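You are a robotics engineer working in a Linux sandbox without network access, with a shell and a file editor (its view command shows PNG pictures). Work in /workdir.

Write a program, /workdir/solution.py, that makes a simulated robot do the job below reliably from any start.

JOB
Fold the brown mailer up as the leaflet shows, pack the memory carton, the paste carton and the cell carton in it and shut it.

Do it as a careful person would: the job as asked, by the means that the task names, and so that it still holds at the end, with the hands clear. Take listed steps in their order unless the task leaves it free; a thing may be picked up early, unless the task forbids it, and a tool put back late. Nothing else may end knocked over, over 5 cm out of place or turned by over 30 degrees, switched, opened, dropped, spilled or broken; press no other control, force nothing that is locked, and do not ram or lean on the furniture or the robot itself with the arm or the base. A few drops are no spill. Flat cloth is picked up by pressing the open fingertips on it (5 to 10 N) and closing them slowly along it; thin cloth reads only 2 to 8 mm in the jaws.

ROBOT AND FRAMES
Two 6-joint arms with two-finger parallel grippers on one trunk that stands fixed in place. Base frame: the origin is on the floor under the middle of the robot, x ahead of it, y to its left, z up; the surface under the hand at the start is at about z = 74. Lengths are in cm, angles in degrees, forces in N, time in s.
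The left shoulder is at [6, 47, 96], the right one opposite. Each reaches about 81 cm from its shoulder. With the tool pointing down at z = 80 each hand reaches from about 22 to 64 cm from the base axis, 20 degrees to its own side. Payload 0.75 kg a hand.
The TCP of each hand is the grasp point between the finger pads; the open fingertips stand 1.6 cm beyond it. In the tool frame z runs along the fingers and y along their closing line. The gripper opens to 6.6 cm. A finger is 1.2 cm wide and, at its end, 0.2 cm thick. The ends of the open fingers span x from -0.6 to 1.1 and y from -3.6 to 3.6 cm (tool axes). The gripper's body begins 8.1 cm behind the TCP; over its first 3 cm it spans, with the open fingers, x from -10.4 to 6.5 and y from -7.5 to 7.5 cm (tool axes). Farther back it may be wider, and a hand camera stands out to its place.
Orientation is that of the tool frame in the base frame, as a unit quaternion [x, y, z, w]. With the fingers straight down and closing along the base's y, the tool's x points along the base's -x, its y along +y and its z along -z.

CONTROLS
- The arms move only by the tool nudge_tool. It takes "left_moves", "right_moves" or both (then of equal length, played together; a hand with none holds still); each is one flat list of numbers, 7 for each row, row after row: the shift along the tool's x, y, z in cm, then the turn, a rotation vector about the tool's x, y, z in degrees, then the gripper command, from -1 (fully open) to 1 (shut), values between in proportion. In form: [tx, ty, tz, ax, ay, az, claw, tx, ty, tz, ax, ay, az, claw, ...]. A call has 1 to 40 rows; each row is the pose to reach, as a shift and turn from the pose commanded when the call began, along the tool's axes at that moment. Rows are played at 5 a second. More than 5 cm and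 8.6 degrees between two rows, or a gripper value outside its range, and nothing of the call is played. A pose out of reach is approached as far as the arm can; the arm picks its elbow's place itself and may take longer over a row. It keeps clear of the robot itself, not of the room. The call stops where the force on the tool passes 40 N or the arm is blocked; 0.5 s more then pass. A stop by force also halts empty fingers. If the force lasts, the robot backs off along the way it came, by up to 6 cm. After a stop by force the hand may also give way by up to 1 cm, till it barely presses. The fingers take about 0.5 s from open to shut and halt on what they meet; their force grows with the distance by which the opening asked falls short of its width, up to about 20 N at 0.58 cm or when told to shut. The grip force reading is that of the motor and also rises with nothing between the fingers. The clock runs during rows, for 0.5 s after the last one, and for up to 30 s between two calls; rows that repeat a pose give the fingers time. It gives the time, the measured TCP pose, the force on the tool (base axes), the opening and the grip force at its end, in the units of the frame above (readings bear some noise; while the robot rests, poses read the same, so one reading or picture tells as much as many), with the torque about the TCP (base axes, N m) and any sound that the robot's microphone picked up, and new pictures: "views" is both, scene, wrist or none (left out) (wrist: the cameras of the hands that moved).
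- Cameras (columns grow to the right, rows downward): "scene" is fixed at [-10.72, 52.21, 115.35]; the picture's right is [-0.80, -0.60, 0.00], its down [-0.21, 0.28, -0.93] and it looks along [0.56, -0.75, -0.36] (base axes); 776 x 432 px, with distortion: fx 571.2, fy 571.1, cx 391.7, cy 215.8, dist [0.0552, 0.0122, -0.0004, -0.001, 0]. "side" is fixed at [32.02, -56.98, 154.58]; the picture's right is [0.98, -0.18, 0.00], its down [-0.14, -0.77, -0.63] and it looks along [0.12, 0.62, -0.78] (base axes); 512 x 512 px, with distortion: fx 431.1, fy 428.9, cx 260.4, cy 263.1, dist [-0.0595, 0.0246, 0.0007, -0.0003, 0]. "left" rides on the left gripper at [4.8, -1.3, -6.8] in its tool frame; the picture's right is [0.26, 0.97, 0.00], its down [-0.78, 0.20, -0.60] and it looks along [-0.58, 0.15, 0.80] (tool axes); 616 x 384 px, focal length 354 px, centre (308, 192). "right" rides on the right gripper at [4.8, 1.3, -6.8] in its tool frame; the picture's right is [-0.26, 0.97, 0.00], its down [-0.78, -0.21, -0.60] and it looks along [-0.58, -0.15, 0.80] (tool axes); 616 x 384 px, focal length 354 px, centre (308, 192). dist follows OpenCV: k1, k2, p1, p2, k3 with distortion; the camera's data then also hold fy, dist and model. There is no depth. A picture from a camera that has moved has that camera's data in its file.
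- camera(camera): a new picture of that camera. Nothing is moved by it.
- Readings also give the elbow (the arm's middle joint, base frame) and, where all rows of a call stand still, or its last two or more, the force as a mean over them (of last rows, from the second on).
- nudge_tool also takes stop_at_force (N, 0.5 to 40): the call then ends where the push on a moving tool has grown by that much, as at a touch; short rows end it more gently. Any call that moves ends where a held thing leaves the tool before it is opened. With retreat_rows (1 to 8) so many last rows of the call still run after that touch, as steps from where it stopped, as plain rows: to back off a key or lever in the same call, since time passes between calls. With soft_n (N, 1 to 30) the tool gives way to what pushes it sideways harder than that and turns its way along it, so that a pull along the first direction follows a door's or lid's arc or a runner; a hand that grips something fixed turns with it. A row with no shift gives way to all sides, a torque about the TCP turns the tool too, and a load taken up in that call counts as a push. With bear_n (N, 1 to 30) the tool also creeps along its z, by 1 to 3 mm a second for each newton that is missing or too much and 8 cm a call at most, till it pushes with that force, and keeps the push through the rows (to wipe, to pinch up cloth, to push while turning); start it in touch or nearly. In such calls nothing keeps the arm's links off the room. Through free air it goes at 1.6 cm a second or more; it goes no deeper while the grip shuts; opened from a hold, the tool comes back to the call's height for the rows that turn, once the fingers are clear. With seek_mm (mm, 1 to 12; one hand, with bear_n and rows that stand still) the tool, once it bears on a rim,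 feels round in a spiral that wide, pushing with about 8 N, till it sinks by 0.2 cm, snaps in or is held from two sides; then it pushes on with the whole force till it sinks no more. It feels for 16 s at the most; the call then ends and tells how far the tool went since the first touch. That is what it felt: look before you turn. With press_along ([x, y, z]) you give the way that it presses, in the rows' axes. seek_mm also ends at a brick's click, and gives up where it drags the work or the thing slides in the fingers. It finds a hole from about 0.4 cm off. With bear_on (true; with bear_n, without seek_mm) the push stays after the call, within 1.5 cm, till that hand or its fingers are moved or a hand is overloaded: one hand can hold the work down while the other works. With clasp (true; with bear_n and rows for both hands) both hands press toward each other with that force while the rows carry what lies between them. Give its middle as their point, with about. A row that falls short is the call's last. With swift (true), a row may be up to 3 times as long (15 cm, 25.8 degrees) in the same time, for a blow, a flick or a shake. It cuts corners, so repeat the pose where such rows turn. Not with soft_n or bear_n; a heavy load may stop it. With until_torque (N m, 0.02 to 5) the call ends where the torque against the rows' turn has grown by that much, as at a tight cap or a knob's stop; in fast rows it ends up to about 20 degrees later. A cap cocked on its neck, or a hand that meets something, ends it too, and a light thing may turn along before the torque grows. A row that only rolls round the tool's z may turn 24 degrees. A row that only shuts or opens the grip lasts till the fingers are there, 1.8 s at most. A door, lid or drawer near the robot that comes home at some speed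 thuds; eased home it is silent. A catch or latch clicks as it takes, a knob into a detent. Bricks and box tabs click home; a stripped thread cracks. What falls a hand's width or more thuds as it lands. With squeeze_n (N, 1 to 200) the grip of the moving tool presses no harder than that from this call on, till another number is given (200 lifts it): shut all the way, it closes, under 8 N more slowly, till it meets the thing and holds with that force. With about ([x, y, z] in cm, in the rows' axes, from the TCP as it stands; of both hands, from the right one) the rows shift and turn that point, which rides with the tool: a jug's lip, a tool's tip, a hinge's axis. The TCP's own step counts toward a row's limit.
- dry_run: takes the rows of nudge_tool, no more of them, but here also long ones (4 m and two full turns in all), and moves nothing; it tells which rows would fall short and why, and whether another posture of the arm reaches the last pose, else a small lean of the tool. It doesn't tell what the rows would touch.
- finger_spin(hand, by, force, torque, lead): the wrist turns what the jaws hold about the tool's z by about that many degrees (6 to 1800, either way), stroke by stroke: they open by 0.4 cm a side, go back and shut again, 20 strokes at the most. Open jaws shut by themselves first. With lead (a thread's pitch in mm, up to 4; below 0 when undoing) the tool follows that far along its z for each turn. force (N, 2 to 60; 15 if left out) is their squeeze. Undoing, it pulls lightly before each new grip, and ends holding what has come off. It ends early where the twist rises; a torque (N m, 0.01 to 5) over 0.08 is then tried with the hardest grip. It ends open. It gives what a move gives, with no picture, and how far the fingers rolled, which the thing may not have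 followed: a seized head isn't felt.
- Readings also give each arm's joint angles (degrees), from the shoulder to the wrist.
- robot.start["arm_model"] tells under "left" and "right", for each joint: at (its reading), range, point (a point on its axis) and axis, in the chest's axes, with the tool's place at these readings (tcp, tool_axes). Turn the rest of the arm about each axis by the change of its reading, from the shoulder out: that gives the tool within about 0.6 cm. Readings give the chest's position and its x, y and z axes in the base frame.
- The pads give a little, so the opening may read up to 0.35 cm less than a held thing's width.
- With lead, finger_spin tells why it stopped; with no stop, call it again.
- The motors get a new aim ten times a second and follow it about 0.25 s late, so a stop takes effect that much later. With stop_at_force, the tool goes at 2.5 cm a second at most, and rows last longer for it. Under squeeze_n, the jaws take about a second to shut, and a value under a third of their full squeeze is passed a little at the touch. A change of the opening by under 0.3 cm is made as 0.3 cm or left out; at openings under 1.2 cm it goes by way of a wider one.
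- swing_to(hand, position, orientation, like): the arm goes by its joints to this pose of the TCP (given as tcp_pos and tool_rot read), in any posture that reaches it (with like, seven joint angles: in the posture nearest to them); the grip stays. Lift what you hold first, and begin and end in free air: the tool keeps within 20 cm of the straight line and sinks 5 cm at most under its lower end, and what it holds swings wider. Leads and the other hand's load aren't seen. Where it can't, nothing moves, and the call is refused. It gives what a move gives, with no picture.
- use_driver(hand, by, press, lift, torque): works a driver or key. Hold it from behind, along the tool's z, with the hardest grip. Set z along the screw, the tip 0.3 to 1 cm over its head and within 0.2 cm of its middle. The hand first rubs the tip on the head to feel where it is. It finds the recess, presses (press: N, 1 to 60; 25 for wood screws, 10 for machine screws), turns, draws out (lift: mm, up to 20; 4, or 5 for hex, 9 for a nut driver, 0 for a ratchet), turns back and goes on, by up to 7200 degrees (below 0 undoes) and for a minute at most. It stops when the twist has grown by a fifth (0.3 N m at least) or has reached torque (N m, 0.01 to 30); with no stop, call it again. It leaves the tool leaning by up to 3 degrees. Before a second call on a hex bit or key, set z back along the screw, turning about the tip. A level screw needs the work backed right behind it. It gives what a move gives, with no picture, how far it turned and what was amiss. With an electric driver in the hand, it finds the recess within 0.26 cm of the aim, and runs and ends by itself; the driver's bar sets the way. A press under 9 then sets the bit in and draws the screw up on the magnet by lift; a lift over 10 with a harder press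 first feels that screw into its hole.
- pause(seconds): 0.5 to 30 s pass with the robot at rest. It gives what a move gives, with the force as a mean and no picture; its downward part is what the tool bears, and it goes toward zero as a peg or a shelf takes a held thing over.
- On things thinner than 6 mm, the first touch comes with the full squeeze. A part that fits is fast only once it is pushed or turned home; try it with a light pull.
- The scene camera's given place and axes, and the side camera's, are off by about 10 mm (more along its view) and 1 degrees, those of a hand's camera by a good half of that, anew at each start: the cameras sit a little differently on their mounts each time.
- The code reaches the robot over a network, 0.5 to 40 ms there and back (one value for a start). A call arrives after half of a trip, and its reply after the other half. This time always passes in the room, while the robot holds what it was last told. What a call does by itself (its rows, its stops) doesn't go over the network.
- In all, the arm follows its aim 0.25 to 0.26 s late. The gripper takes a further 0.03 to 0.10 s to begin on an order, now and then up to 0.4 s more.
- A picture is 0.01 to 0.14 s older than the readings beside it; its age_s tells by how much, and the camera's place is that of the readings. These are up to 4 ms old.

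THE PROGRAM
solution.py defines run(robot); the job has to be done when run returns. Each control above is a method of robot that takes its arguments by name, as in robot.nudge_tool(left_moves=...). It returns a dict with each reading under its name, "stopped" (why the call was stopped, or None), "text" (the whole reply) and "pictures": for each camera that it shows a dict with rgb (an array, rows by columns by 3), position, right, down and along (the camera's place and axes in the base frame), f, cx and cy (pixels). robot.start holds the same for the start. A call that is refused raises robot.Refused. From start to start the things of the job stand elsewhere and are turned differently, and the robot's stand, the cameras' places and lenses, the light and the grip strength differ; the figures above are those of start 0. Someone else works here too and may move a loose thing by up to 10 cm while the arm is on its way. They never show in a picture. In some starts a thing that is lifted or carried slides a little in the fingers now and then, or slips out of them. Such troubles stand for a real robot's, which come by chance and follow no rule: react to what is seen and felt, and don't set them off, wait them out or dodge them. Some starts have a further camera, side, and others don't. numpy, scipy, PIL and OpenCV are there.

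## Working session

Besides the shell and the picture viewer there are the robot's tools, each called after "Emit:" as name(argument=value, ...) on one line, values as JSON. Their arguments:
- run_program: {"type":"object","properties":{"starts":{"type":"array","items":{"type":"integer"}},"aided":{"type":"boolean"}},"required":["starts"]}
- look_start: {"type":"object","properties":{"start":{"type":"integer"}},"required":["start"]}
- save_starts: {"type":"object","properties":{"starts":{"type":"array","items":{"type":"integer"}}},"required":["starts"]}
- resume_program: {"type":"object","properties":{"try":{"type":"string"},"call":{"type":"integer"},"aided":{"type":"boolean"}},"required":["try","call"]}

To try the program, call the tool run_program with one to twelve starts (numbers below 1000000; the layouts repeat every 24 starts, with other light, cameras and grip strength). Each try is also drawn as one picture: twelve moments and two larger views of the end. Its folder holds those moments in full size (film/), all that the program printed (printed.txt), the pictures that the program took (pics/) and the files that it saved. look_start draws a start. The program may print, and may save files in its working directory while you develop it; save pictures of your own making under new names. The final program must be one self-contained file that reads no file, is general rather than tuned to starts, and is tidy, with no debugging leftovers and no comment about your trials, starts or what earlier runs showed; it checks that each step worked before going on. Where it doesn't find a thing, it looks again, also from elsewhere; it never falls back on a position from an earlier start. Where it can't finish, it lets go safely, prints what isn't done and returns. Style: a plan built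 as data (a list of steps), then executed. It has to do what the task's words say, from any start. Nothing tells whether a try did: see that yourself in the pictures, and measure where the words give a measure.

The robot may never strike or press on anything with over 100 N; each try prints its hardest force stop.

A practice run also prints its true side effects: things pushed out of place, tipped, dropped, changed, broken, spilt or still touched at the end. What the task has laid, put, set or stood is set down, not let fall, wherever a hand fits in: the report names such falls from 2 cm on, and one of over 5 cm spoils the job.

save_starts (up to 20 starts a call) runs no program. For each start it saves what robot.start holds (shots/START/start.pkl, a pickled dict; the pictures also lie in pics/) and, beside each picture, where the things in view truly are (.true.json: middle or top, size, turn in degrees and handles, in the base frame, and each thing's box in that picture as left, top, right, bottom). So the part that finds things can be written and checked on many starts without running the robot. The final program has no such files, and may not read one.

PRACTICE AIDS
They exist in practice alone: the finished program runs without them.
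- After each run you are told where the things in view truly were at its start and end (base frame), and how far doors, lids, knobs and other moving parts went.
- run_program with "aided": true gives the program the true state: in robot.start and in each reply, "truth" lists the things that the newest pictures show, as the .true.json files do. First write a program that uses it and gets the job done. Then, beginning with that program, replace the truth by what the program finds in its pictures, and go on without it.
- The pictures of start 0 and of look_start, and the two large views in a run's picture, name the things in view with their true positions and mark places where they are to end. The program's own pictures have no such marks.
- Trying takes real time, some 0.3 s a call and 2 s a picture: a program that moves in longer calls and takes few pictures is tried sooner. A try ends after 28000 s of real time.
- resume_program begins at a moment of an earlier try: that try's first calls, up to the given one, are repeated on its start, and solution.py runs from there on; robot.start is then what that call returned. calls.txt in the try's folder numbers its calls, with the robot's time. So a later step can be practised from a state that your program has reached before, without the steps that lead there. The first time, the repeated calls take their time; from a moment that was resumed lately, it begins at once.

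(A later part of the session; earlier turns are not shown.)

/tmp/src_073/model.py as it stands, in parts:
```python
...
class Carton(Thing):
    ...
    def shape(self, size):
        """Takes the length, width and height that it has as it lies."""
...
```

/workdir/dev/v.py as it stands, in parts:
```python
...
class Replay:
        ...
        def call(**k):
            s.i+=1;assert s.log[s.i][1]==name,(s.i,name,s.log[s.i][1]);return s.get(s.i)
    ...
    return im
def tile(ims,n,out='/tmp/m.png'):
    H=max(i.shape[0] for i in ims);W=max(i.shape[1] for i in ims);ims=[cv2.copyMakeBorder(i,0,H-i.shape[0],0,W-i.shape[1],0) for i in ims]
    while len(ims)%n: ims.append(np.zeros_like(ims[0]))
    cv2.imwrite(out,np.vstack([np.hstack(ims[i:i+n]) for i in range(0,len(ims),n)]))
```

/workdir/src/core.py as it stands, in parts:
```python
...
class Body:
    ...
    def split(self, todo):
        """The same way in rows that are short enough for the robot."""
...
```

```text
truly, at the end (base frame, cm): brown mailer right wall top middle [39.9, -18.6, 80.5], turned to 81.6 degrees (shut 90.0, open 0.0); brown mailer left wall top middle [41.3, -1.6, 80.5], turned to 83.4 degrees (shut 90.0, open 0.0); brown mailer right outer wall middle [39.9, -18.9, 77.3], turned to 89.6 degrees (shut 90.0, open 0.0); brown mailer right inner wall middle [40.0, -18.2, 77.5], turned to 97.7 degrees (shut 90.0, open 0.0); brown mailer right lid wing middle [40.2, -17.6, 77.9], turned to 94.3 degrees (shut 90.0, open 0.0); brown mailer left outer wall middle [41.3, -1.2, 77.3], turned to 89.6 degrees (shut 90.0, open 0.0); brown mailer left inner wall middle [41.2, -2.0, 77.5], turned to 95.9 degrees (shut 90.0, open 0.0); brown mailer left lid wing middle [41.3, -2.6, 77.9], turned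 to 95.2 degrees (shut 90.0, open 0.0); brown mailer lid middle [40.6, -10.1, 80.2], turned to 91.5 degrees (shut 90.0, open 0.0); brown mailer front wall middle [35.4, -9.7, 77.3], turned to 89.2 degrees (shut 90.0, open 0.0); brown mailer tuck flap middle [35.7, -9.7, 77.2], turned to 88.1 degrees (shut 90.0, open 0.0); brown mailer back wall middle [45.7, -10.5, 77.3], turned to 91.2 degrees (shut 90.0, open 0.0); washing basket middle [40.0, -69.0, 75.7], turned -90.0 degrees; screen cloth middle [44.0, -71.5, 76.4], its own corners [[36.9, -62.5, 74.5], [35.0, -69.0, 74.5], [51.7, -75.8, 77.8], [50.2, -66.3, 76.7]], 29% lying open
truly, parts that move: brown mailer front wall turns from 90 (shut) to 0 (open) degrees: 0 at the start, 0 to 141.9 on the way, 89.2 at the end; brown mailer left front ear turns from 90 (shut) to 0 (open) degrees: -0 at the start, -11.3 to 159.5 on the way, 90 at the end; brown mailer right front ear turns from 90 (shut) to 0 (open) degrees: -0 at the start, -13.2 to 157.2 on the way, 89.5 at the end; brown mailer left outer wall turns from 90 (shut) to 0 (open) degrees: -0 at the start, -0.2 to 90.4 on the way, 89.6 at the end; brown mailer left wall top turns from 90 (shut) to 0 (open) degrees: -0 at the start, -0 to 98.3 on the way, 83.4 at the end; brown mailer right outer wall turns from 90 (shut) to 0 (open) degrees: -0 at the start, -0 to 90.4 on the way, 89.6 at the end; brown mailer left inner wall turns from 90 (shut) to 0 (open) degrees: -0 at the start, -0 to 112.7 on the way, 95.9 at the end; brown mailer back wall turns from 90 (shut) to 0 (open) degrees: -0 at the start, -0.1 to 92.7 on the way, 91.2 at the end
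Trouble with 'pack the cartons': the right arm can't reach [40.  8. 75.].
The mailer is folded, packed and shut.

start 183: the program ran to its end; ended at 1072 s after 572 calls; force stops 0; side effects: none; picture: runs/073_start183/film.png
truly, at the start (base frame, cm): brown mailer middle [41.4, -34.8, 74.1], turned -9.0 degrees; memory carton middle [55.9, -1.8, 74.8], turned -12.0 degrees; brown mailer inside top [41.5, -34.4, 74.3], turned -9.0 degrees; paste carton middle [37.5, 3.6, 74.9], turned -156.0 degrees; cell carton middle [25.9, -9.2, 74.8], turned -34.0 degrees; brown mailer tuck flap middle [45.1, -10.9, 74.1], turned to -0.0 degrees (shut 90.0, open 0.0); brown mailer left outer wall middle [29.6, -33.0, 74.1], turned to -0.0 degrees (shut 90.0, open 0.0); brown mailer left lid wing middle [34.0, -17.1, 74.1], turned to 0.0 degrees (shut 90.0, open 0.0); brown mailer left back ear middle [32.0, -25.1, 74.1], turned to 0.0 degrees (shut 90.0, open 0.0); brown mailer left wall top middle [26.1, -32.5, 74.1], turned to -0.0 degrees (shut 90.0, open 0.0); brown mailer left front ear middle [29.6, -41.3, 74.1], turned to -0.0 degrees (shut 90.0, open 0.0); brown mailer back wall middle [42.7, -26.6, 74.1], turned to -0.0 degrees (shut 90.0, open 0.0); brown mailer front wall middle [40.2, -43.0, 74.1], turned to 0.0 degrees (shut 90.0, open 0.0); brown mailer left inner wall middle [22.8, -32.0, 74.1], turned to -0.0 degrees (shut 90.0, open 0.0); brown mailer lid middle [43.9, -18.6, 74.1], turned to -0.0 degrees (shut 90.0, open 0.0); brown mailer right outer wall middle [53.3, -36.6, 74.1], turned to -0.0 degrees (shut 90.0, open 0.0)
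truly, at the end (base frame, cm): brown mailer right wall top middle [41.0, -18.0, 80.5], turned to 82.6 degrees (shut 90.0, open 0.0); brown mailer left wall top middle [41.5, -1.0, 80.5], turned to 82.4 degrees (shut 90.0, open 0.0); brown mailer right outer wall middle [41.0, -18.3, 77.3], turned to 89.6 degrees (shut 90.0, open 0.0); brown mailer left outer wall middle [41.5, -0.6, 77.3], turned to 89.6 degrees (shut 90.0, open 0.0); brown mailer right inner wall middle [41.0, -17.6, 77.5], turned to 96.7 degrees (shut 90.0, open 0.0); brown mailer right lid wing middle [41.1, -17.1, 77.9], turned to 91.8 degrees (shut 90.0, open 0.0); brown mailer left inner wall middle [41.5, -1.4, 77.5], turned to 96.9 degrees (shut 90.0, open 0.0); brown mailer left lid wing middle [41.6, -1.9, 77.9], turned to 93.7 degrees (shut 90.0, open 0.0); brown mailer lid middle [41.3, -9.5, 80.2], turned to 91.5 degrees (shut 90.0, open 0.0); brown mailer front wall middle [36.0, -9.3, 77.3], turned to 89.2 degrees (shut 90.0, open 0.0); brown mailer tuck flap middle [36.3, -9.3, 77.2], turned to 88.1 degrees (shut 90.0, open 0.0); brown mailer back wall middle [46.3, -9.6, 77.3], turned to 91.1 degrees (shut 90.0, open 0.0); leaflet middle [80.2, -27.7, 87.3], turned -95.0 degrees
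truly, parts that move: brown mailer tuck flap turns from 90 (shut) to 0 (open) degrees: -0 at the start, -0.7 to 122.3 on the way, 88.1 at the end; brown mailer left outer wall turns from 90 (shut) to 0 (open) degrees: -0 at the start, -0.1 to 90.4 on the way, 89.6 at the end; brown mailer left lid wing turns from 90 (shut) to 0 (open) degrees: 0 at the start, 0 to 158.4 on the way, 93.7 at the end; brown mailer left back ear turns from 90 (shut) to 0 (open) degrees: 0 at the start, -20.3 to 150.7 on the way, 89.5 at the end; brown mailer left wall top turns from 90 (shut) to 0 (open) degrees: -0 at the start, -0 to 98.3 on the way, 82.4 at the end; brown mailer left front ear turns from 90 (shut) to 0 (open) degrees: -0 at the start, -8.7 to 166.8 on the way, 89.7 at the end; brown mailer back wall turns from 90 (shut) to 0 (open) degrees: -0 at the start, -0.1 to 92.7 on the way, 91.1 at the end; brown mailer front wall turns from 90 (shut) to 0 (open) degrees: 0 at the start, 0 to 140.7 on the way, 89.2 at the end
The mailer is folded, packed and shut.

start 184: the program ran to its end; ended at 1028 s after 574 calls; force stops 0; side effects: none; picture: runs/073_start184/film.png
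truly, at the start (base frame, cm): brown mailer middle [45.2, -9.4, 74.1], turned 149.0 degrees; memory carton middle [37.0, 24.3, 74.8], turned -66.0 degrees; brown mailer inside top [45.0, -9.7, 74.3], turned 149.0 degrees; paste carton middle [32.1, 13.6, 74.9], turned 53.0 degrees; cell carton middle [57.6, 15.1, 74.8], turned 92.0 degrees; brown mailer right back ear middle [31.8, -10.7, 74.1], turned to 0.0 degrees (shut 90.0, open 0.0); brown mailer right lid wing middle [28.1, -18.1, 74.1], turned to 0.0 degrees (shut 90.0, open 0.0); brown mailer back wall middle [40.9, -16.5, 74.1], turned to -0.0 degrees (shut 90.0, open 0.0); brown mailer right outer wall middle [35.0, -3.1, 74.1], turned to -0.0 degrees (shut 90.0, open 0.0); brown mailer right wall top middle [32.0, -1.3, 74.1], turned to -0.0 degrees (shut 90.0, open 0.0); brown mailer lid middle [36.6, -23.4, 74.1], turned to -0.0 degrees (shut 90.0, open 0.0); brown mailer right inner wall middle [29.1, 0.5, 74.1], turned to -0.0 degrees (shut 90.0, open 0.0); brown mailer right front ear middle [40.3, 3.2, 74.1], turned to -0.0 degrees (shut 90.0, open 0.0); brown mailer tuck flap middle [32.6, -30.0, 74.1], turned to 0.0 degrees (shut 90.0, open 0.0); brown mailer front wall middle [49.5, -2.3, 74.1], turned to 0.0 degrees (shut 90.0, open 0.0); brown mailer left back ear middle [50.1, -21.9, 74.1], turned to 0.0 degrees (shut 90.0, open 0.0)
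truly, at the end (base frame, cm): brown mailer left wall top middle [41.9, -1.0, 80.5], turned to 83.0 degrees (shut 90.0, open 0.0); brown mailer right wall top middle [40.6, -18.0, 80.5], turned to 82.6 degrees (shut 90.0, open 0.0); brown mailer left outer wall middle [41.9, -0.7, 77.3], turned to 89.6 degrees (shut 90.0, open 0.0); brown mailer right outer wall middle [40.5, -18.4, 77.3], turned to 89.6 degrees (shut 90.0, open 0.0); brown mailer left inner wall middle [41.8, -1.4, 77.5], turned to 96.3 degrees (shut 90.0, open 0.0); brown mailer left lid wing middle [41.9, -2.1, 77.9], turned to 95.2 degrees (shut 90.0, open 0.0); brown mailer right inner wall middle [40.6, -17.7, 77.5], turned to 96.7 degrees (shut 90.0, open 0.0); brown mailer right lid wing middle [40.8, -17.1, 77.9], turned to 94.4 degrees (shut 90.0, open 0.0); brown mailer lid middle [41.2, -9.5, 80.2], turned to 91.5 degrees (shut 90.0, open 0.0); brown mailer front wall middle [36.0, -9.1, 77.3], turned to 89.2 degrees (shut 90.0, open 0.0); brown mailer tuck flap middle [36.3, -9.2, 77.2], turned to 88.1 degrees (shut 90.0, open 0.0); brown mailer back wall middle [46.3, -9.9, 77.3], turned to 91.1 degrees (shut 90.0, open 0.0); washing basket middle [40.0, -54.0, 75.7], turned -90.0 degrees; screen cloth middle [44.0, -56.5, 76.4], its own corners [[37.0, -47.5, 74.5], [35.1, -54.0, 74.5], [51.7, -60.8, 77.8], [50.2, -51.3, 76.7]], 29% lying open; cloth tray middle [63.5, -57.0, 75.2], turned -90.0 degrees
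truly, parts that move: brown mailer right back ear turns from 90 (shut) to 0 (open) degrees: 0 at the start, -24.9 to 153.6 on the way, 89.4 at the end; brown mailer right lid wing turns from 90 (shut) to 0 (open) degrees: 0 at the start, 0 to 159.5 on the way, 94.4 at the end; brown mailer back wall turns from 90 (shut) to 0 (open) degrees: -0 at the start, -0.1 to 92.7 on the way, 91.1 at the end; brown mailer right outer wall turns from 90 (shut) to 0 (open) degrees: -0 at the start, -0 to 90.4 on the way, 89.6 at the end; brown mailer right wall top turns from 90 (shut) to 0 (open) degrees: -0 at the start, -0 to 98.1 on the way, 82.6 at the end; brown mailer lid turns from 90 (shut) to 0 (open) degrees: -0 at the start, -5.2 to 91.5 on the way, 91.5 at the end; brown mailer right inner wall turns from 90 (shut) to 0 (open) degrees: -0 at the start, -0 to 113.8 on the way, 96.7 at the end; brown mailer right front ear turns from 90 (shut) to 0 (open) degrees: -0 at the start, -6.8 to 155.9 on the way, 89.4 at the end
Trouble with 'pack the cartons': the right arm can't reach [27.8 14.6 75. ].
The mailer is folded, packed and shut.

start 186: the program ran to its end; ended at 1086 s after 597 calls; force stops 2, the hardest at 40 N; side effects: none; picture: runs/073_start186/film.png
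truly, at the start (base frame, cm): brown mailer middle [35.2, -33.4, 74.1], turned -154.0 degrees; memory carton middle [30.4, -6.1, 74.8], turned 165.0 degrees; brown mailer inside top [35.3, -33.8, 74.3], turned -154.0 degrees; paste carton middle [38.1, 3.7, 74.9], turned -128.0 degrees; cell carton middle [55.1, -6.4, 74.8], turned 76.0 degrees; brown mailer back wall middle [38.9, -40.8, 74.1], turned to -0.0 degrees (shut 90.0, open 0.0); brown mailer right outer wall middle [24.4, -38.7, 74.1], turned to -0.0 degrees (shut 90.0, open 0.0); brown mailer right back ear middle [29.2, -45.5, 74.1], turned to 0.0 degrees (shut 90.0, open 0.0); brown mailer front wall middle [31.5, -26.0, 74.1], turned to 0.0 degrees (shut 90.0, open 0.0); brown mailer left front ear middle [41.1, -21.3, 74.1], turned to -0.0 degrees (shut 90.0, open 0.0); brown mailer right wall top middle [21.3, -40.3, 74.1], turned to -0.0 degrees (shut 90.0, open 0.0); brown mailer right front ear middle [21.9, -30.9, 74.1], turned to -0.0 degrees (shut 90.0, open 0.0); brown mailer lid middle [42.5, -48.1, 74.1], turned to -0.0 degrees (shut 90.0, open 0.0); brown mailer left back ear middle [48.4, -35.9, 74.1], turned to 0.0 degrees (shut 90.0, open 0.0); brown mailer left outer wall middle [45.9, -28.0, 74.1], turned to -0.0 degrees (shut 90.0, open 0.0); brown mailer right lid wing middle [33.5, -52.6, 74.1], turned to 0.0 degrees (shut 90.0, open 0.0)
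truly, at the end (base frame, cm): brown mailer right wall top middle [41.0, -19.0, 80.5], turned to 83.0 degrees (shut 90.0, open 0.0); brown mailer left wall top middle [40.6, -2.0, 80.5], turned to 82.1 degrees (shut 90.0, open 0.0); brown mailer right outer wall middle [41.0, -19.3, 77.3], turned to 89.6 degrees (shut 90.0, open 0.0); brown mailer left outer wall middle [40.6, -1.6, 77.3], turned to 89.6 degrees (shut 90.0, open 0.0); brown mailer right inner wall middle [41.0, -18.6, 77.5], turned to 96.3 degrees (shut 90.0, open 0.0); brown mailer right lid wing middle [41.1, -18.0, 77.9], turned to 95.4 degrees (shut 90.0, open 0.0); brown mailer left inner wall middle [40.6, -2.4, 77.5], turned to 97.1 degrees (shut 90.0, open 0.0); brown mailer left lid wing middle [40.8, -3.0, 77.9], turned to 94.4 degrees (shut 90.0, open 0.0); brown mailer lid middle [40.8, -10.5, 80.2], turned to 91.5 degrees (shut 90.0, open 0.0); brown mailer front wall middle [35.6, -10.6, 77.3], turned to 89.3 degrees (shut 90.0, open 0.0); brown mailer tuck flap middle [35.9, -10.6, 77.2], turned to 88.1 degrees (shut 90.0, open 0.0); brown mailer back wall middle [45.9, -10.4, 77.3], turned to 91.1 degrees (shut 90.0, open 0.0)
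truly, parts that move: brown mailer back wall turns from 90 (shut) to 0 (open) degrees: -0 at the start, -0.1 to 92.7 on the way, 91.1 at the end; brown mailer right outer wall turns from 90 (shut) to 0 (open) degrees: -0 at the start, -0 to 90.4 on the way, 89.6 at the end; brown mailer right back ear turns from 90 (shut) to 0 (open) degrees: 0 at the start, -21.6 to 152.4 on the way, 89.4 at the end; brown mailer front wall turns from 90 (shut) to 0 (open) degrees: 0 at the start, 0 to 142.3 on the way, 89.3 at the end; brown mailer left front ear turns from 90 (shut) to 0 (open) degrees: -0 at the start, -12.1 to 164.8 on the way, 89.5 at the end; brown mailer right wall top turns from 90 (shut) to 0 (open) degrees: -0 at the start, -0 to 98 on the way, 83 at the end; brown mailer right front ear turns from 90 (shut) to 0 (open) degrees: -0 at the start, -14.1 to 157.4 on the way, 89.4 at the end; brown mailer lid turns from 90 (shut) to 0 (open) degrees: -0 at the start, -5 to 91.5 on the way, 91.5 at the end
Trouble with 'bring the mailer to its place': stopped in row 4 (right hand): the force on the tool passed its limit at 40 N (the readings are from after the stop); the commanded pose is now the measured one.
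Trouble with 'bring the mailer to its place': stopped in row 6 (right hand): the force on the tool passed its limit at 40 N (the readings are from after the stop); the commanded pose is now the measured one.
The mailer is folded, packed and shut.

start 189: the program ran to its end; ended at 1305 s after 729 calls; force stops 0; side effects: none; picture: runs/073_start189/film.png
truly, at the start (base frame, cm): brown mailer middle [37.4, -30.7, 74.1], turned -78.0 degrees; memory carton middle [28.0, -1.7, 74.8], turned 27.0 degrees; brown mailer inside top [37.8, -30.6, 74.3], turned -78.0 degrees; paste carton middle [51.2, -3.7, 74.9], turned 102.0 degrees; cell carton middle [59.6, -4.8, 74.8], turned -177.0 degrees; brown mailer right outer wall middle [39.9, -42.4, 74.1], turned to -0.0 degrees (shut 90.0, open 0.0); brown mailer right wall top middle [40.7, -45.8, 74.1], turned to -0.0 degrees (shut 90.0, open 0.0); brown mailer right back ear middle [47.6, -39.5, 74.1], turned to 0.0 degrees (shut 90.0, open 0.0); brown mailer right inner wall middle [41.4, -49.1, 74.1], turned to -0.0 degrees (shut 90.0, open 0.0); brown mailer right front ear middle [31.7, -42.9, 74.1], turned to -0.0 degrees (shut 90.0, open 0.0); brown mailer back wall middle [45.5, -28.9, 74.1], turned to -0.0 degrees (shut 90.0, open 0.0); brown mailer front wall middle [29.3, -32.5, 74.1], turned to 0.0 degrees (shut 90.0, open 0.0); brown mailer right lid wing middle [55.6, -37.0, 74.1], turned to 0.0 degrees (shut 90.0, open 0.0); brown mailer lid middle [53.4, -27.2, 74.1], turned to -0.0 degrees (shut 90.0, open 0.0); brown mailer left back ear middle [43.1, -18.4, 74.1], turned to 0.0 degrees (shut 90.0, open 0.0); brown mailer left outer wall middle [34.8, -19.0, 74.1],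 turned to -0.0 degrees (shut 90.0, open 0.0)
truly, at the end (base frame, cm): brown mailer middle [54.4, -8.0, 74.1], turned -60.0 degrees; memory carton middle [53.5, -8.1, 75.1], turned -150.0 degrees; paste carton middle [55.6, -11.0, 75.2], turned -149.0 degrees; cell carton middle [50.9, -4.4, 75.1], turned -151.0 degrees; brown mailer left wall top middle [50.1, -0.7, 80.5], turned to 77.2 degrees (shut 90.0, open 0.0); brown mailer left lid wing middle [50.4, -1.7, 81.7], turned to 94.0 degrees (shut 90.0, open 0.0); brown mailer left outer wall middle [50.0, -0.4, 77.3], turned to 89.7 degrees (shut 90.0, open 0.0); brown mailer left inner wall middle [50.3, -1.0, 77.5], turned to 102.0 degrees (shut 90.0, open 0.0); brown mailer tuck flap middle [49.6, -10.8, 87.2], turned to 25.8 degrees (shut 90.0, open 0.0); brown mailer lid middle [55.3, -7.5, 83.5], turned to 50.9 degrees (shut 90.0, open 0.0); brown mailer right front ear middle [56.2, -16.8, 77.1], turned to 89.0 degrees (shut 90.0, open 0.0); brown mailer front wall middle [50.0, -10.6, 77.3], turned to 91.2 degrees (shut 90.0, open 0.0); brown mailer right lid wing middle [57.5, -13.4, 82.1], turned to 130.6 degrees (shut 90.0, open 0.0); brown mailer right wall top middle [59.2, -16.4, 80.6], turned to 48.7 degrees (shut 90.0, open 0.0); brown mailer right inner wall middle [57.7, -13.8, 79.6], turned to 75.4 degrees (shut 90.0, open 0.0); brown mailer right outer wall middle [59.1, -16.1, 77.3], turned to 80.4 degrees (shut 90.0, open 0.0)
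truly, parts that move: brown mailer right outer wall turns from 90 (shut) to 0 (open) degrees: -0 at the start, -0 to 90.4 on the way, 80.4 at the end; brown mailer right wall top turns from 90 (shut) to 0 (open) degrees: -0 at the start, -0 to 85.6 on the way, 48.7 at the end; brown mailer right back ear turns from 90 (shut) to 0 (open) degrees: 0 at the start, -20.5 to 145 on the way, 89.5 at the end; brown mailer right inner wall turns from 90 (shut) to 0 (open) degrees: -0 at the start, -0 to 114.1 on the way, 75.4 at the end; brown mailer right front ear turns from 90 (shut) to 0 (open) degrees: -0 at the start, -8 to 156.9 on the way, 89 at the end; brown mailer back wall turns from 90 (shut) to 0 (open) degrees: -0 at the start, -0 to 92.7 on the way, 91.2 at the end; brown mailer front wall turns from 90 (shut) to 0 (open) degrees: 0 at the start, 0 to 139.9 on the way, 91.2 at the end; brown mailer right lid wing turns from 90 (shut) to 0 (open) degrees: 0 at the start, 0 to 153.9 on the way, 130.6 at the end
Trouble with 'bring the mailer to its place': the front wall isn't between the fingers.
Trouble with 'bring the mailer to its place': the front wall isn't between the fingers.
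Trouble with 'bring the mailer to its place': the front wall isn't between the fingers.
Trouble with 'bring the mailer to its place': the front wall isn't between the fingers.
Trouble with 'bring the mailer to its place': the front wall isn't between the fingers.
Trouble with 'bring the mailer to its place': the front wall isn't between the fingers.
Trouble with 'bring the mailer to its place': the front wall isn't between the fingers.
Trouble with 'bring the mailer to its place': the front wall isn't between the fingers.
Trouble with 'bring the mailer to its place': the front wall isn't between the fingers.
Not done: shut the lid; press the lid home
```

View /workdir/runs/073_start189/film.png

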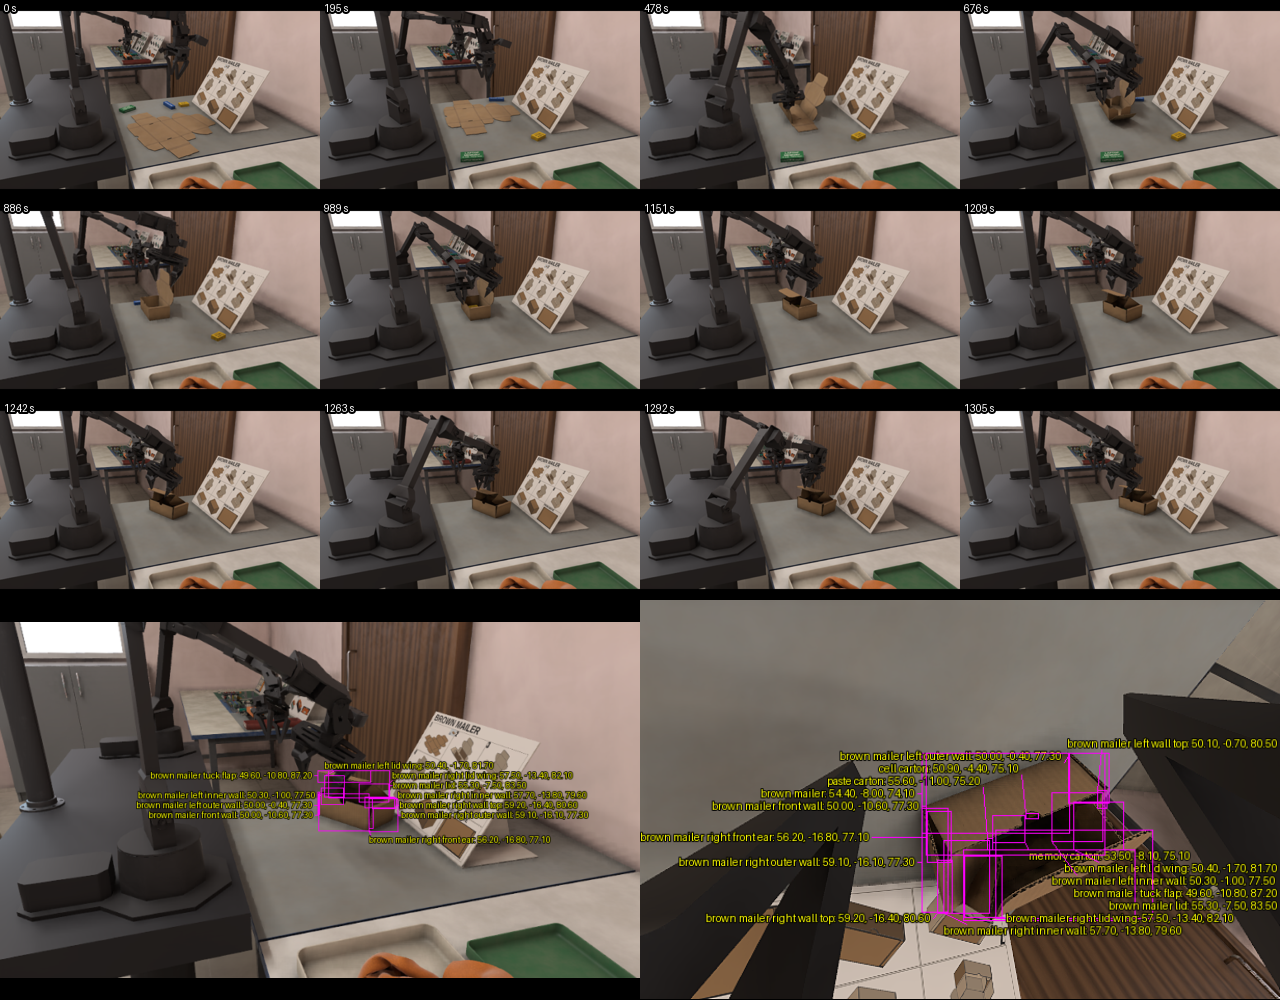

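```bash
cd /workdir; cp solution.py /tmp/solution_073.py; ls runs/073_start189; ls runs/073_start189/film; ls runs/073_start189/pics | grep -c png; awk '{printf "%s:%s:%s ",$1,int($2),substr($4,1,1)}' runs/073_start189/calls.txt | cut -c1-20000 | fold -w 220 | tail -22; cat runs/073_start189/pics/200_*.json
```

```text
calls.txt
film
film.png
pics
printed.txt
solution.py
00_0s.png
01_195s.png
02_478s.png
03_676s.png
04_886s.png
05_989s.png
06_1151s.png
07_1209s.png
08_1242s.png
09_1263s.png
10_1292s.png
11_1305s.png
297
5:c 282:535:c 283:542:n 284:544:n 285:546:n 286:548:n 287:556:p 288:560:n 289:563:n 290:563:c 291:563:c 292:563:c 293:563:c 294:570:n 295:572:n 296:575:n 297:575:c 298:575:c 299:577:n 300:578:n 301:580:n 302:580:c 303:58
0:c 304:580:c 305:580:c 306:583:n 307:584:n 308:586:n 309:588:n 310:597:p 311:600:n 312:603:n 313:603:c 314:603:c 315:603:c 316:603:c 317:608:n 318:610:n 319:612:n 320:614:n 321:622:p 322:626:n 323:629:n 324:629:c 325:62
9:c 326:629:c 327:629:c 328:638:n 329:639:n 330:640:n 331:642:n 332:646:n 333:648:n 334:650:n 335:650:c 336:650:c 337:650:c 338:651:c 339:661:n 340:662:n 341:664:n 342:668:p 343:670:n 344:676:n 345:676:c 346:676:c 347:67
6:c 348:676:c 349:695:n 350:696:n 351:699:n 352:700:n 353:702:n 354:703:n 355:704:n 356:706:n 357:707:n 358:708:n 359:710:n 360:713:n 361:718:n 362:718:c 363:718:c 364:718:c 365:718:c 366:728:n 367:729:n 368:731:n 369:73
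2:n 370:733:n 371:738:n 372:738:c 373:738:c 374:738:c 375:738:c 376:742:n 377:745:n 378:747:n 379:747:c 380:747:c 381:750:n 382:751:n 383:752:n 384:752:c 385:752:c 386:752:c 387:752:c 388:755:n 389:756:n 390:758:n 391:76
0:n 392:764:n 393:766:n 394:768:n 395:768:c 396:768:c 397:768:c 398:768:c 399:773:n 400:774:n 401:776:n 402:778:n 403:779:n 404:780:n 405:782:n 406:784:n 407:785:n 408:786:n 409:788:n 410:791:n 411:795:n 412:795:c 413:79
5:c 414:795:c 415:795:c 416:798:n 417:801:n 418:803:n 419:807:n 420:807:c 421:808:n 422:809:n 423:811:n 424:813:n 425:818:n 426:826:n 427:826:c 428:826:c 429:827:c 430:827:c 431:829:n 432:831:n 433:832:n 434:833:n 435:83
5:n 436:836:n 437:838:n 438:838:c 439:838:c 440:838:c 441:839:c 442:843:n 443:846:n 444:848:n 445:850:n 446:860:n 447:860:n 448:860:c 449:862:n 450:863:n 451:865:n 452:866:n 453:868:n 454:870:n 455:871:n 456:872:n 457:87
3:n 458:874:n 459:875:n 460:877:n 461:878:n 462:881:n 463:881:c 464:886:n 465:887:n 466:889:n 467:894:n 468:897:n 469:897:c 470:898:n 471:900:n 472:902:n 473:904:n 474:906:n 475:907:n 476:907:c 477:907:c 478:907:c 479:90
7:c 480:910:n 481:912:n 482:913:n 483:914:n 484:915:n 485:917:n 486:919:n 487:919:c 488:919:c 489:919:c 490:920:c 491:921:n 492:926:n 493:927:n 494:930:n 495:932:n 496:939:n 497:939:c 498:941:n 499:942:n 500:944:n 501:94
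6:n 502:955:n 503:956:n 504:958:n 505:958:c 506:959:c 507:959:c 508:959:c 509:961:n 510:963:n 511:964:n 512:965:n 513:967:n 514:968:n 515:970:n 516:970:c 517:971:c 518:971:c 519:971:c 520:975:n 521:978:n 522:981:n 523:98
3:n 524:983:c 525:983:c 526:985:n 527:987:n 528:988:n 529:988:c 530:988:c 531:988:c 532:988:c 533:992:n 534:993:n 535:997:n 536:1005:p 537:1007:n 538:1011:n 539:1011:c 540:1011:c 541:1011:c 542:1011:c 543:1017:n 544:1020
:n 545:1023:n 546:1023:c 547:1023:c 548:1025:n 549:1027:n 550:1028:n 551:1028:c 552:1028:c 553:1028:c 554:1028:c 555:1032:n 556:1033:n 557:1036:n 558:1044:p 559:1047:n 560:1051:n 561:1051:c 562:1051:c 563:1051:c 564:1051
:c 565:1061:n 566:1065:n 567:1069:n 568:1069:c 569:1069:c 570:1071:n 571:1073:n 572:1073:c 573:1073:c 574:1073:c 575:1073:c 576:1078:n 577:1079:n 578:1080:n 579:1086:n 580:1097:p 581:1099:n 582:1100:n 583:1106:n 584:1106
:c 585:1109:n 586:1109:c 587:1109:c 588:1109:c 589:1109:c 590:1118:n 591:1121:n 592:1123:n 593:1125:n 594:1127:n 595:1130:n 596:1135:n 597:1137:n 598:1142:p 599:1144:n 600:1148:n 601:1148:c 602:1151:n 603:1151:c 604:1151
:c 605:1151:c 606:1151:c 607:1166:n 608:1166:c 609:1166:c 610:1169:n 611:1170:n 612:1171:n 613:1174:n 614:1176:n 615:1177:n 616:1177:c 617:1177:c 618:1177:c 619:1177:c 620:1181:n 621:1181:c 622:1181:c 623:1184:n 624:1185
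:n 625:1186:n 626:1189:n 627:1192:n 628:1192:n 629:1192:c 630:1192:c 631:1192:c 632:1192:c 633:1197:n 634:1197:c 635:1197:c 636:1200:n 637:1201:n 638:1202:n 639:1205:n 640:1208:n 641:1209:n 642:1209:c 643:1209:c 644:1209
:c 645:1209:c 646:1214:n 647:1214:c 648:1214:c 649:1216:n 650:1218:n 651:1219:n 652:1221:n 653:1225:n 654:1225:n 655:1225:c 656:1225:c 657:1225:c 658:1225:c 659:1230:n 660:1230:c 661:1230:c 662:1233:n 663:1234:n 664:1235
:n 665:1237:n 666:1241:n 667:1242:n 668:1242:c 669:1242:c 670:1242:c 671:1242:c 672:1246:n 673:1246:c 674:1246:c 675:1248:n 676:1250:n 677:1251:n 678:1253:n 679:1257:n 680:1258:n 681:1258:c 682:1258:c 683:1258:c 684:1258
:c 685:1262:n 686:1262:c 687:1262:c 688:1265:n 689:1266:n 690:1267:n 691:1269:n 692:1273:n 693:1273:n 694:1273:c 695:1273:c 696:1273:c 697:1273:c 698:1277:n 699:1277:c 700:1277:c 701:1279:n 702:1281:n 703:1282:n 704:1285
:n 705:1287:n 706:1288:n 707:1288:c 708:1288:c 709:1288:c 710:1288:c 711:1291:n 712:1291:c 713:1292:c 714:1294:n 715:1295:n 716:1296:n 717:1298:n 718:1301:n 719:1302:n 720:1302:c 721:1302:c 722:1302:c 723:1302:c 724:1304
:n 725:1304:n 726:1304:c 727:1304:c 728:1304:c 729:1304:c cat: 'runs/073_start189/pics/200_*.json': No such file or directory
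```

```bash
cd /workdir; ls runs/073_start189/pics | grep png | sed -n '1,8p;150,153p'; cat > dev/pc.py <<'E'
# pc.py run cols scale call... : tile the pictures of camera calls of a pure run
import cv2,glob,sys,numpy as np
run=glob.glob('/workdir/runs/'+sys.argv[1])[0];cols=int(sys.argv[2]);sc=float(sys.argv[3])
calls=[int(l.split()[0]) for l in open(run+'/calls.txt') if 'camera' in l]
fs=[f for f in sorted(glob.glob(run+'/pics/*.png')) if not f.split('/')[-1].startswith('000')]
assert len(fs)==len(calls),(len(fs),len(calls))
M=dict(zip(calls,fs));ims=[]
for a in sys.argv[4:]:
    crop=None
    if '@' in a: a,c=a.split('@');crop=list(map(int,c.split(',')))
    for n in (range(int(a.split('-')[0]),int(a.split('-')[1])+1) if '-' in a else [int(a)]):
        if n in M:
            i=cv2.imread(M[n])
            if crop: i=i[crop[1]:crop[3],crop[0]:crop[2]]
            k=sc*616/i.shape[1] if i.shape[1]>=i.shape[0]*1.6 else sc*384/i.shape[0]
            i=cv2.resize(i,None,fx=k,fy=k,interpolation=cv2.INTER_CUBIC)
            ims.append(cv2.putText(i,f"{n} {M[n].split('_')[-1][:-4]}",(5,18),0,.6,(0,255,255),2))
H=max(i.shape[0] for i in ims);W=max(i.shape[1] for i in ims);ims=[cv2.copyMakeBorder(i,0,H-i.shape[0],0,W-i.shape[1],0) for i in ims]
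while len(ims)%cols: ims.append(np.zeros_like(ims[0]))
cv2.imwrite('/tmp/m.png',np.vstack([np.hstack(ims[i:i+cols]) for i in range(0,len(ims),cols)]))
E
python3 dev/pc.py 073_start189 4 0.65 362-365 412-415 438-441 516-519 539-542 561-564
```

```text
000_left.png
000_right.png
000_scene.png
000_side.png
005_scene.png
006_right.png
007_left.png
008_side.png
376_right.png
377_left.png
378_side.png
393_scene.png
```

View /tmp/m.png

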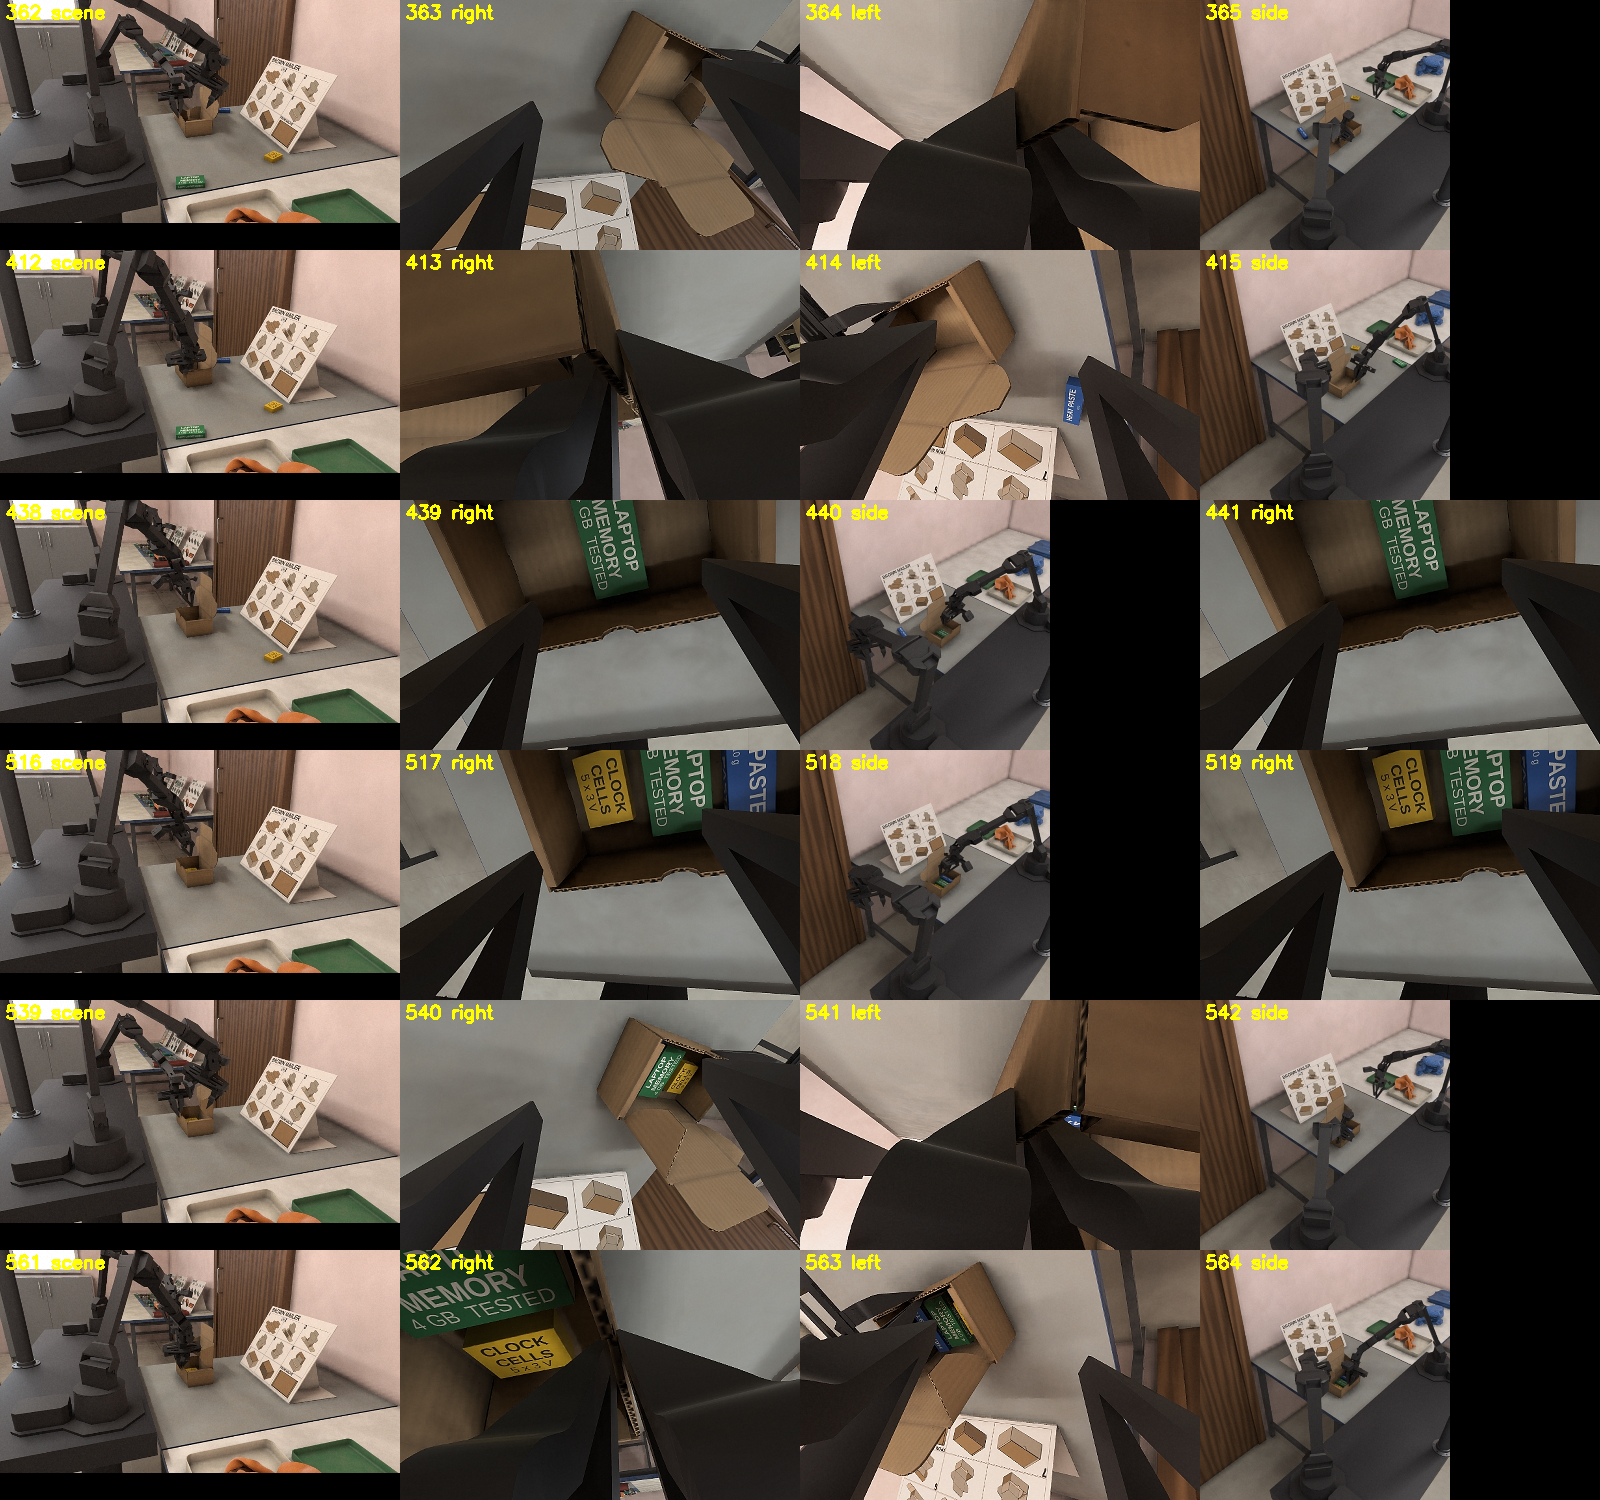

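```bash
cd /workdir; python3 dev/pc.py 073_start189 3 0.85 363@280,0,616,210 540@280,0,616,210 562 573@280,0,616,210 584 587@280,0,616,210 601 604@280,0,616,210 603@280,120,520,270
```

```text
(no output)
```

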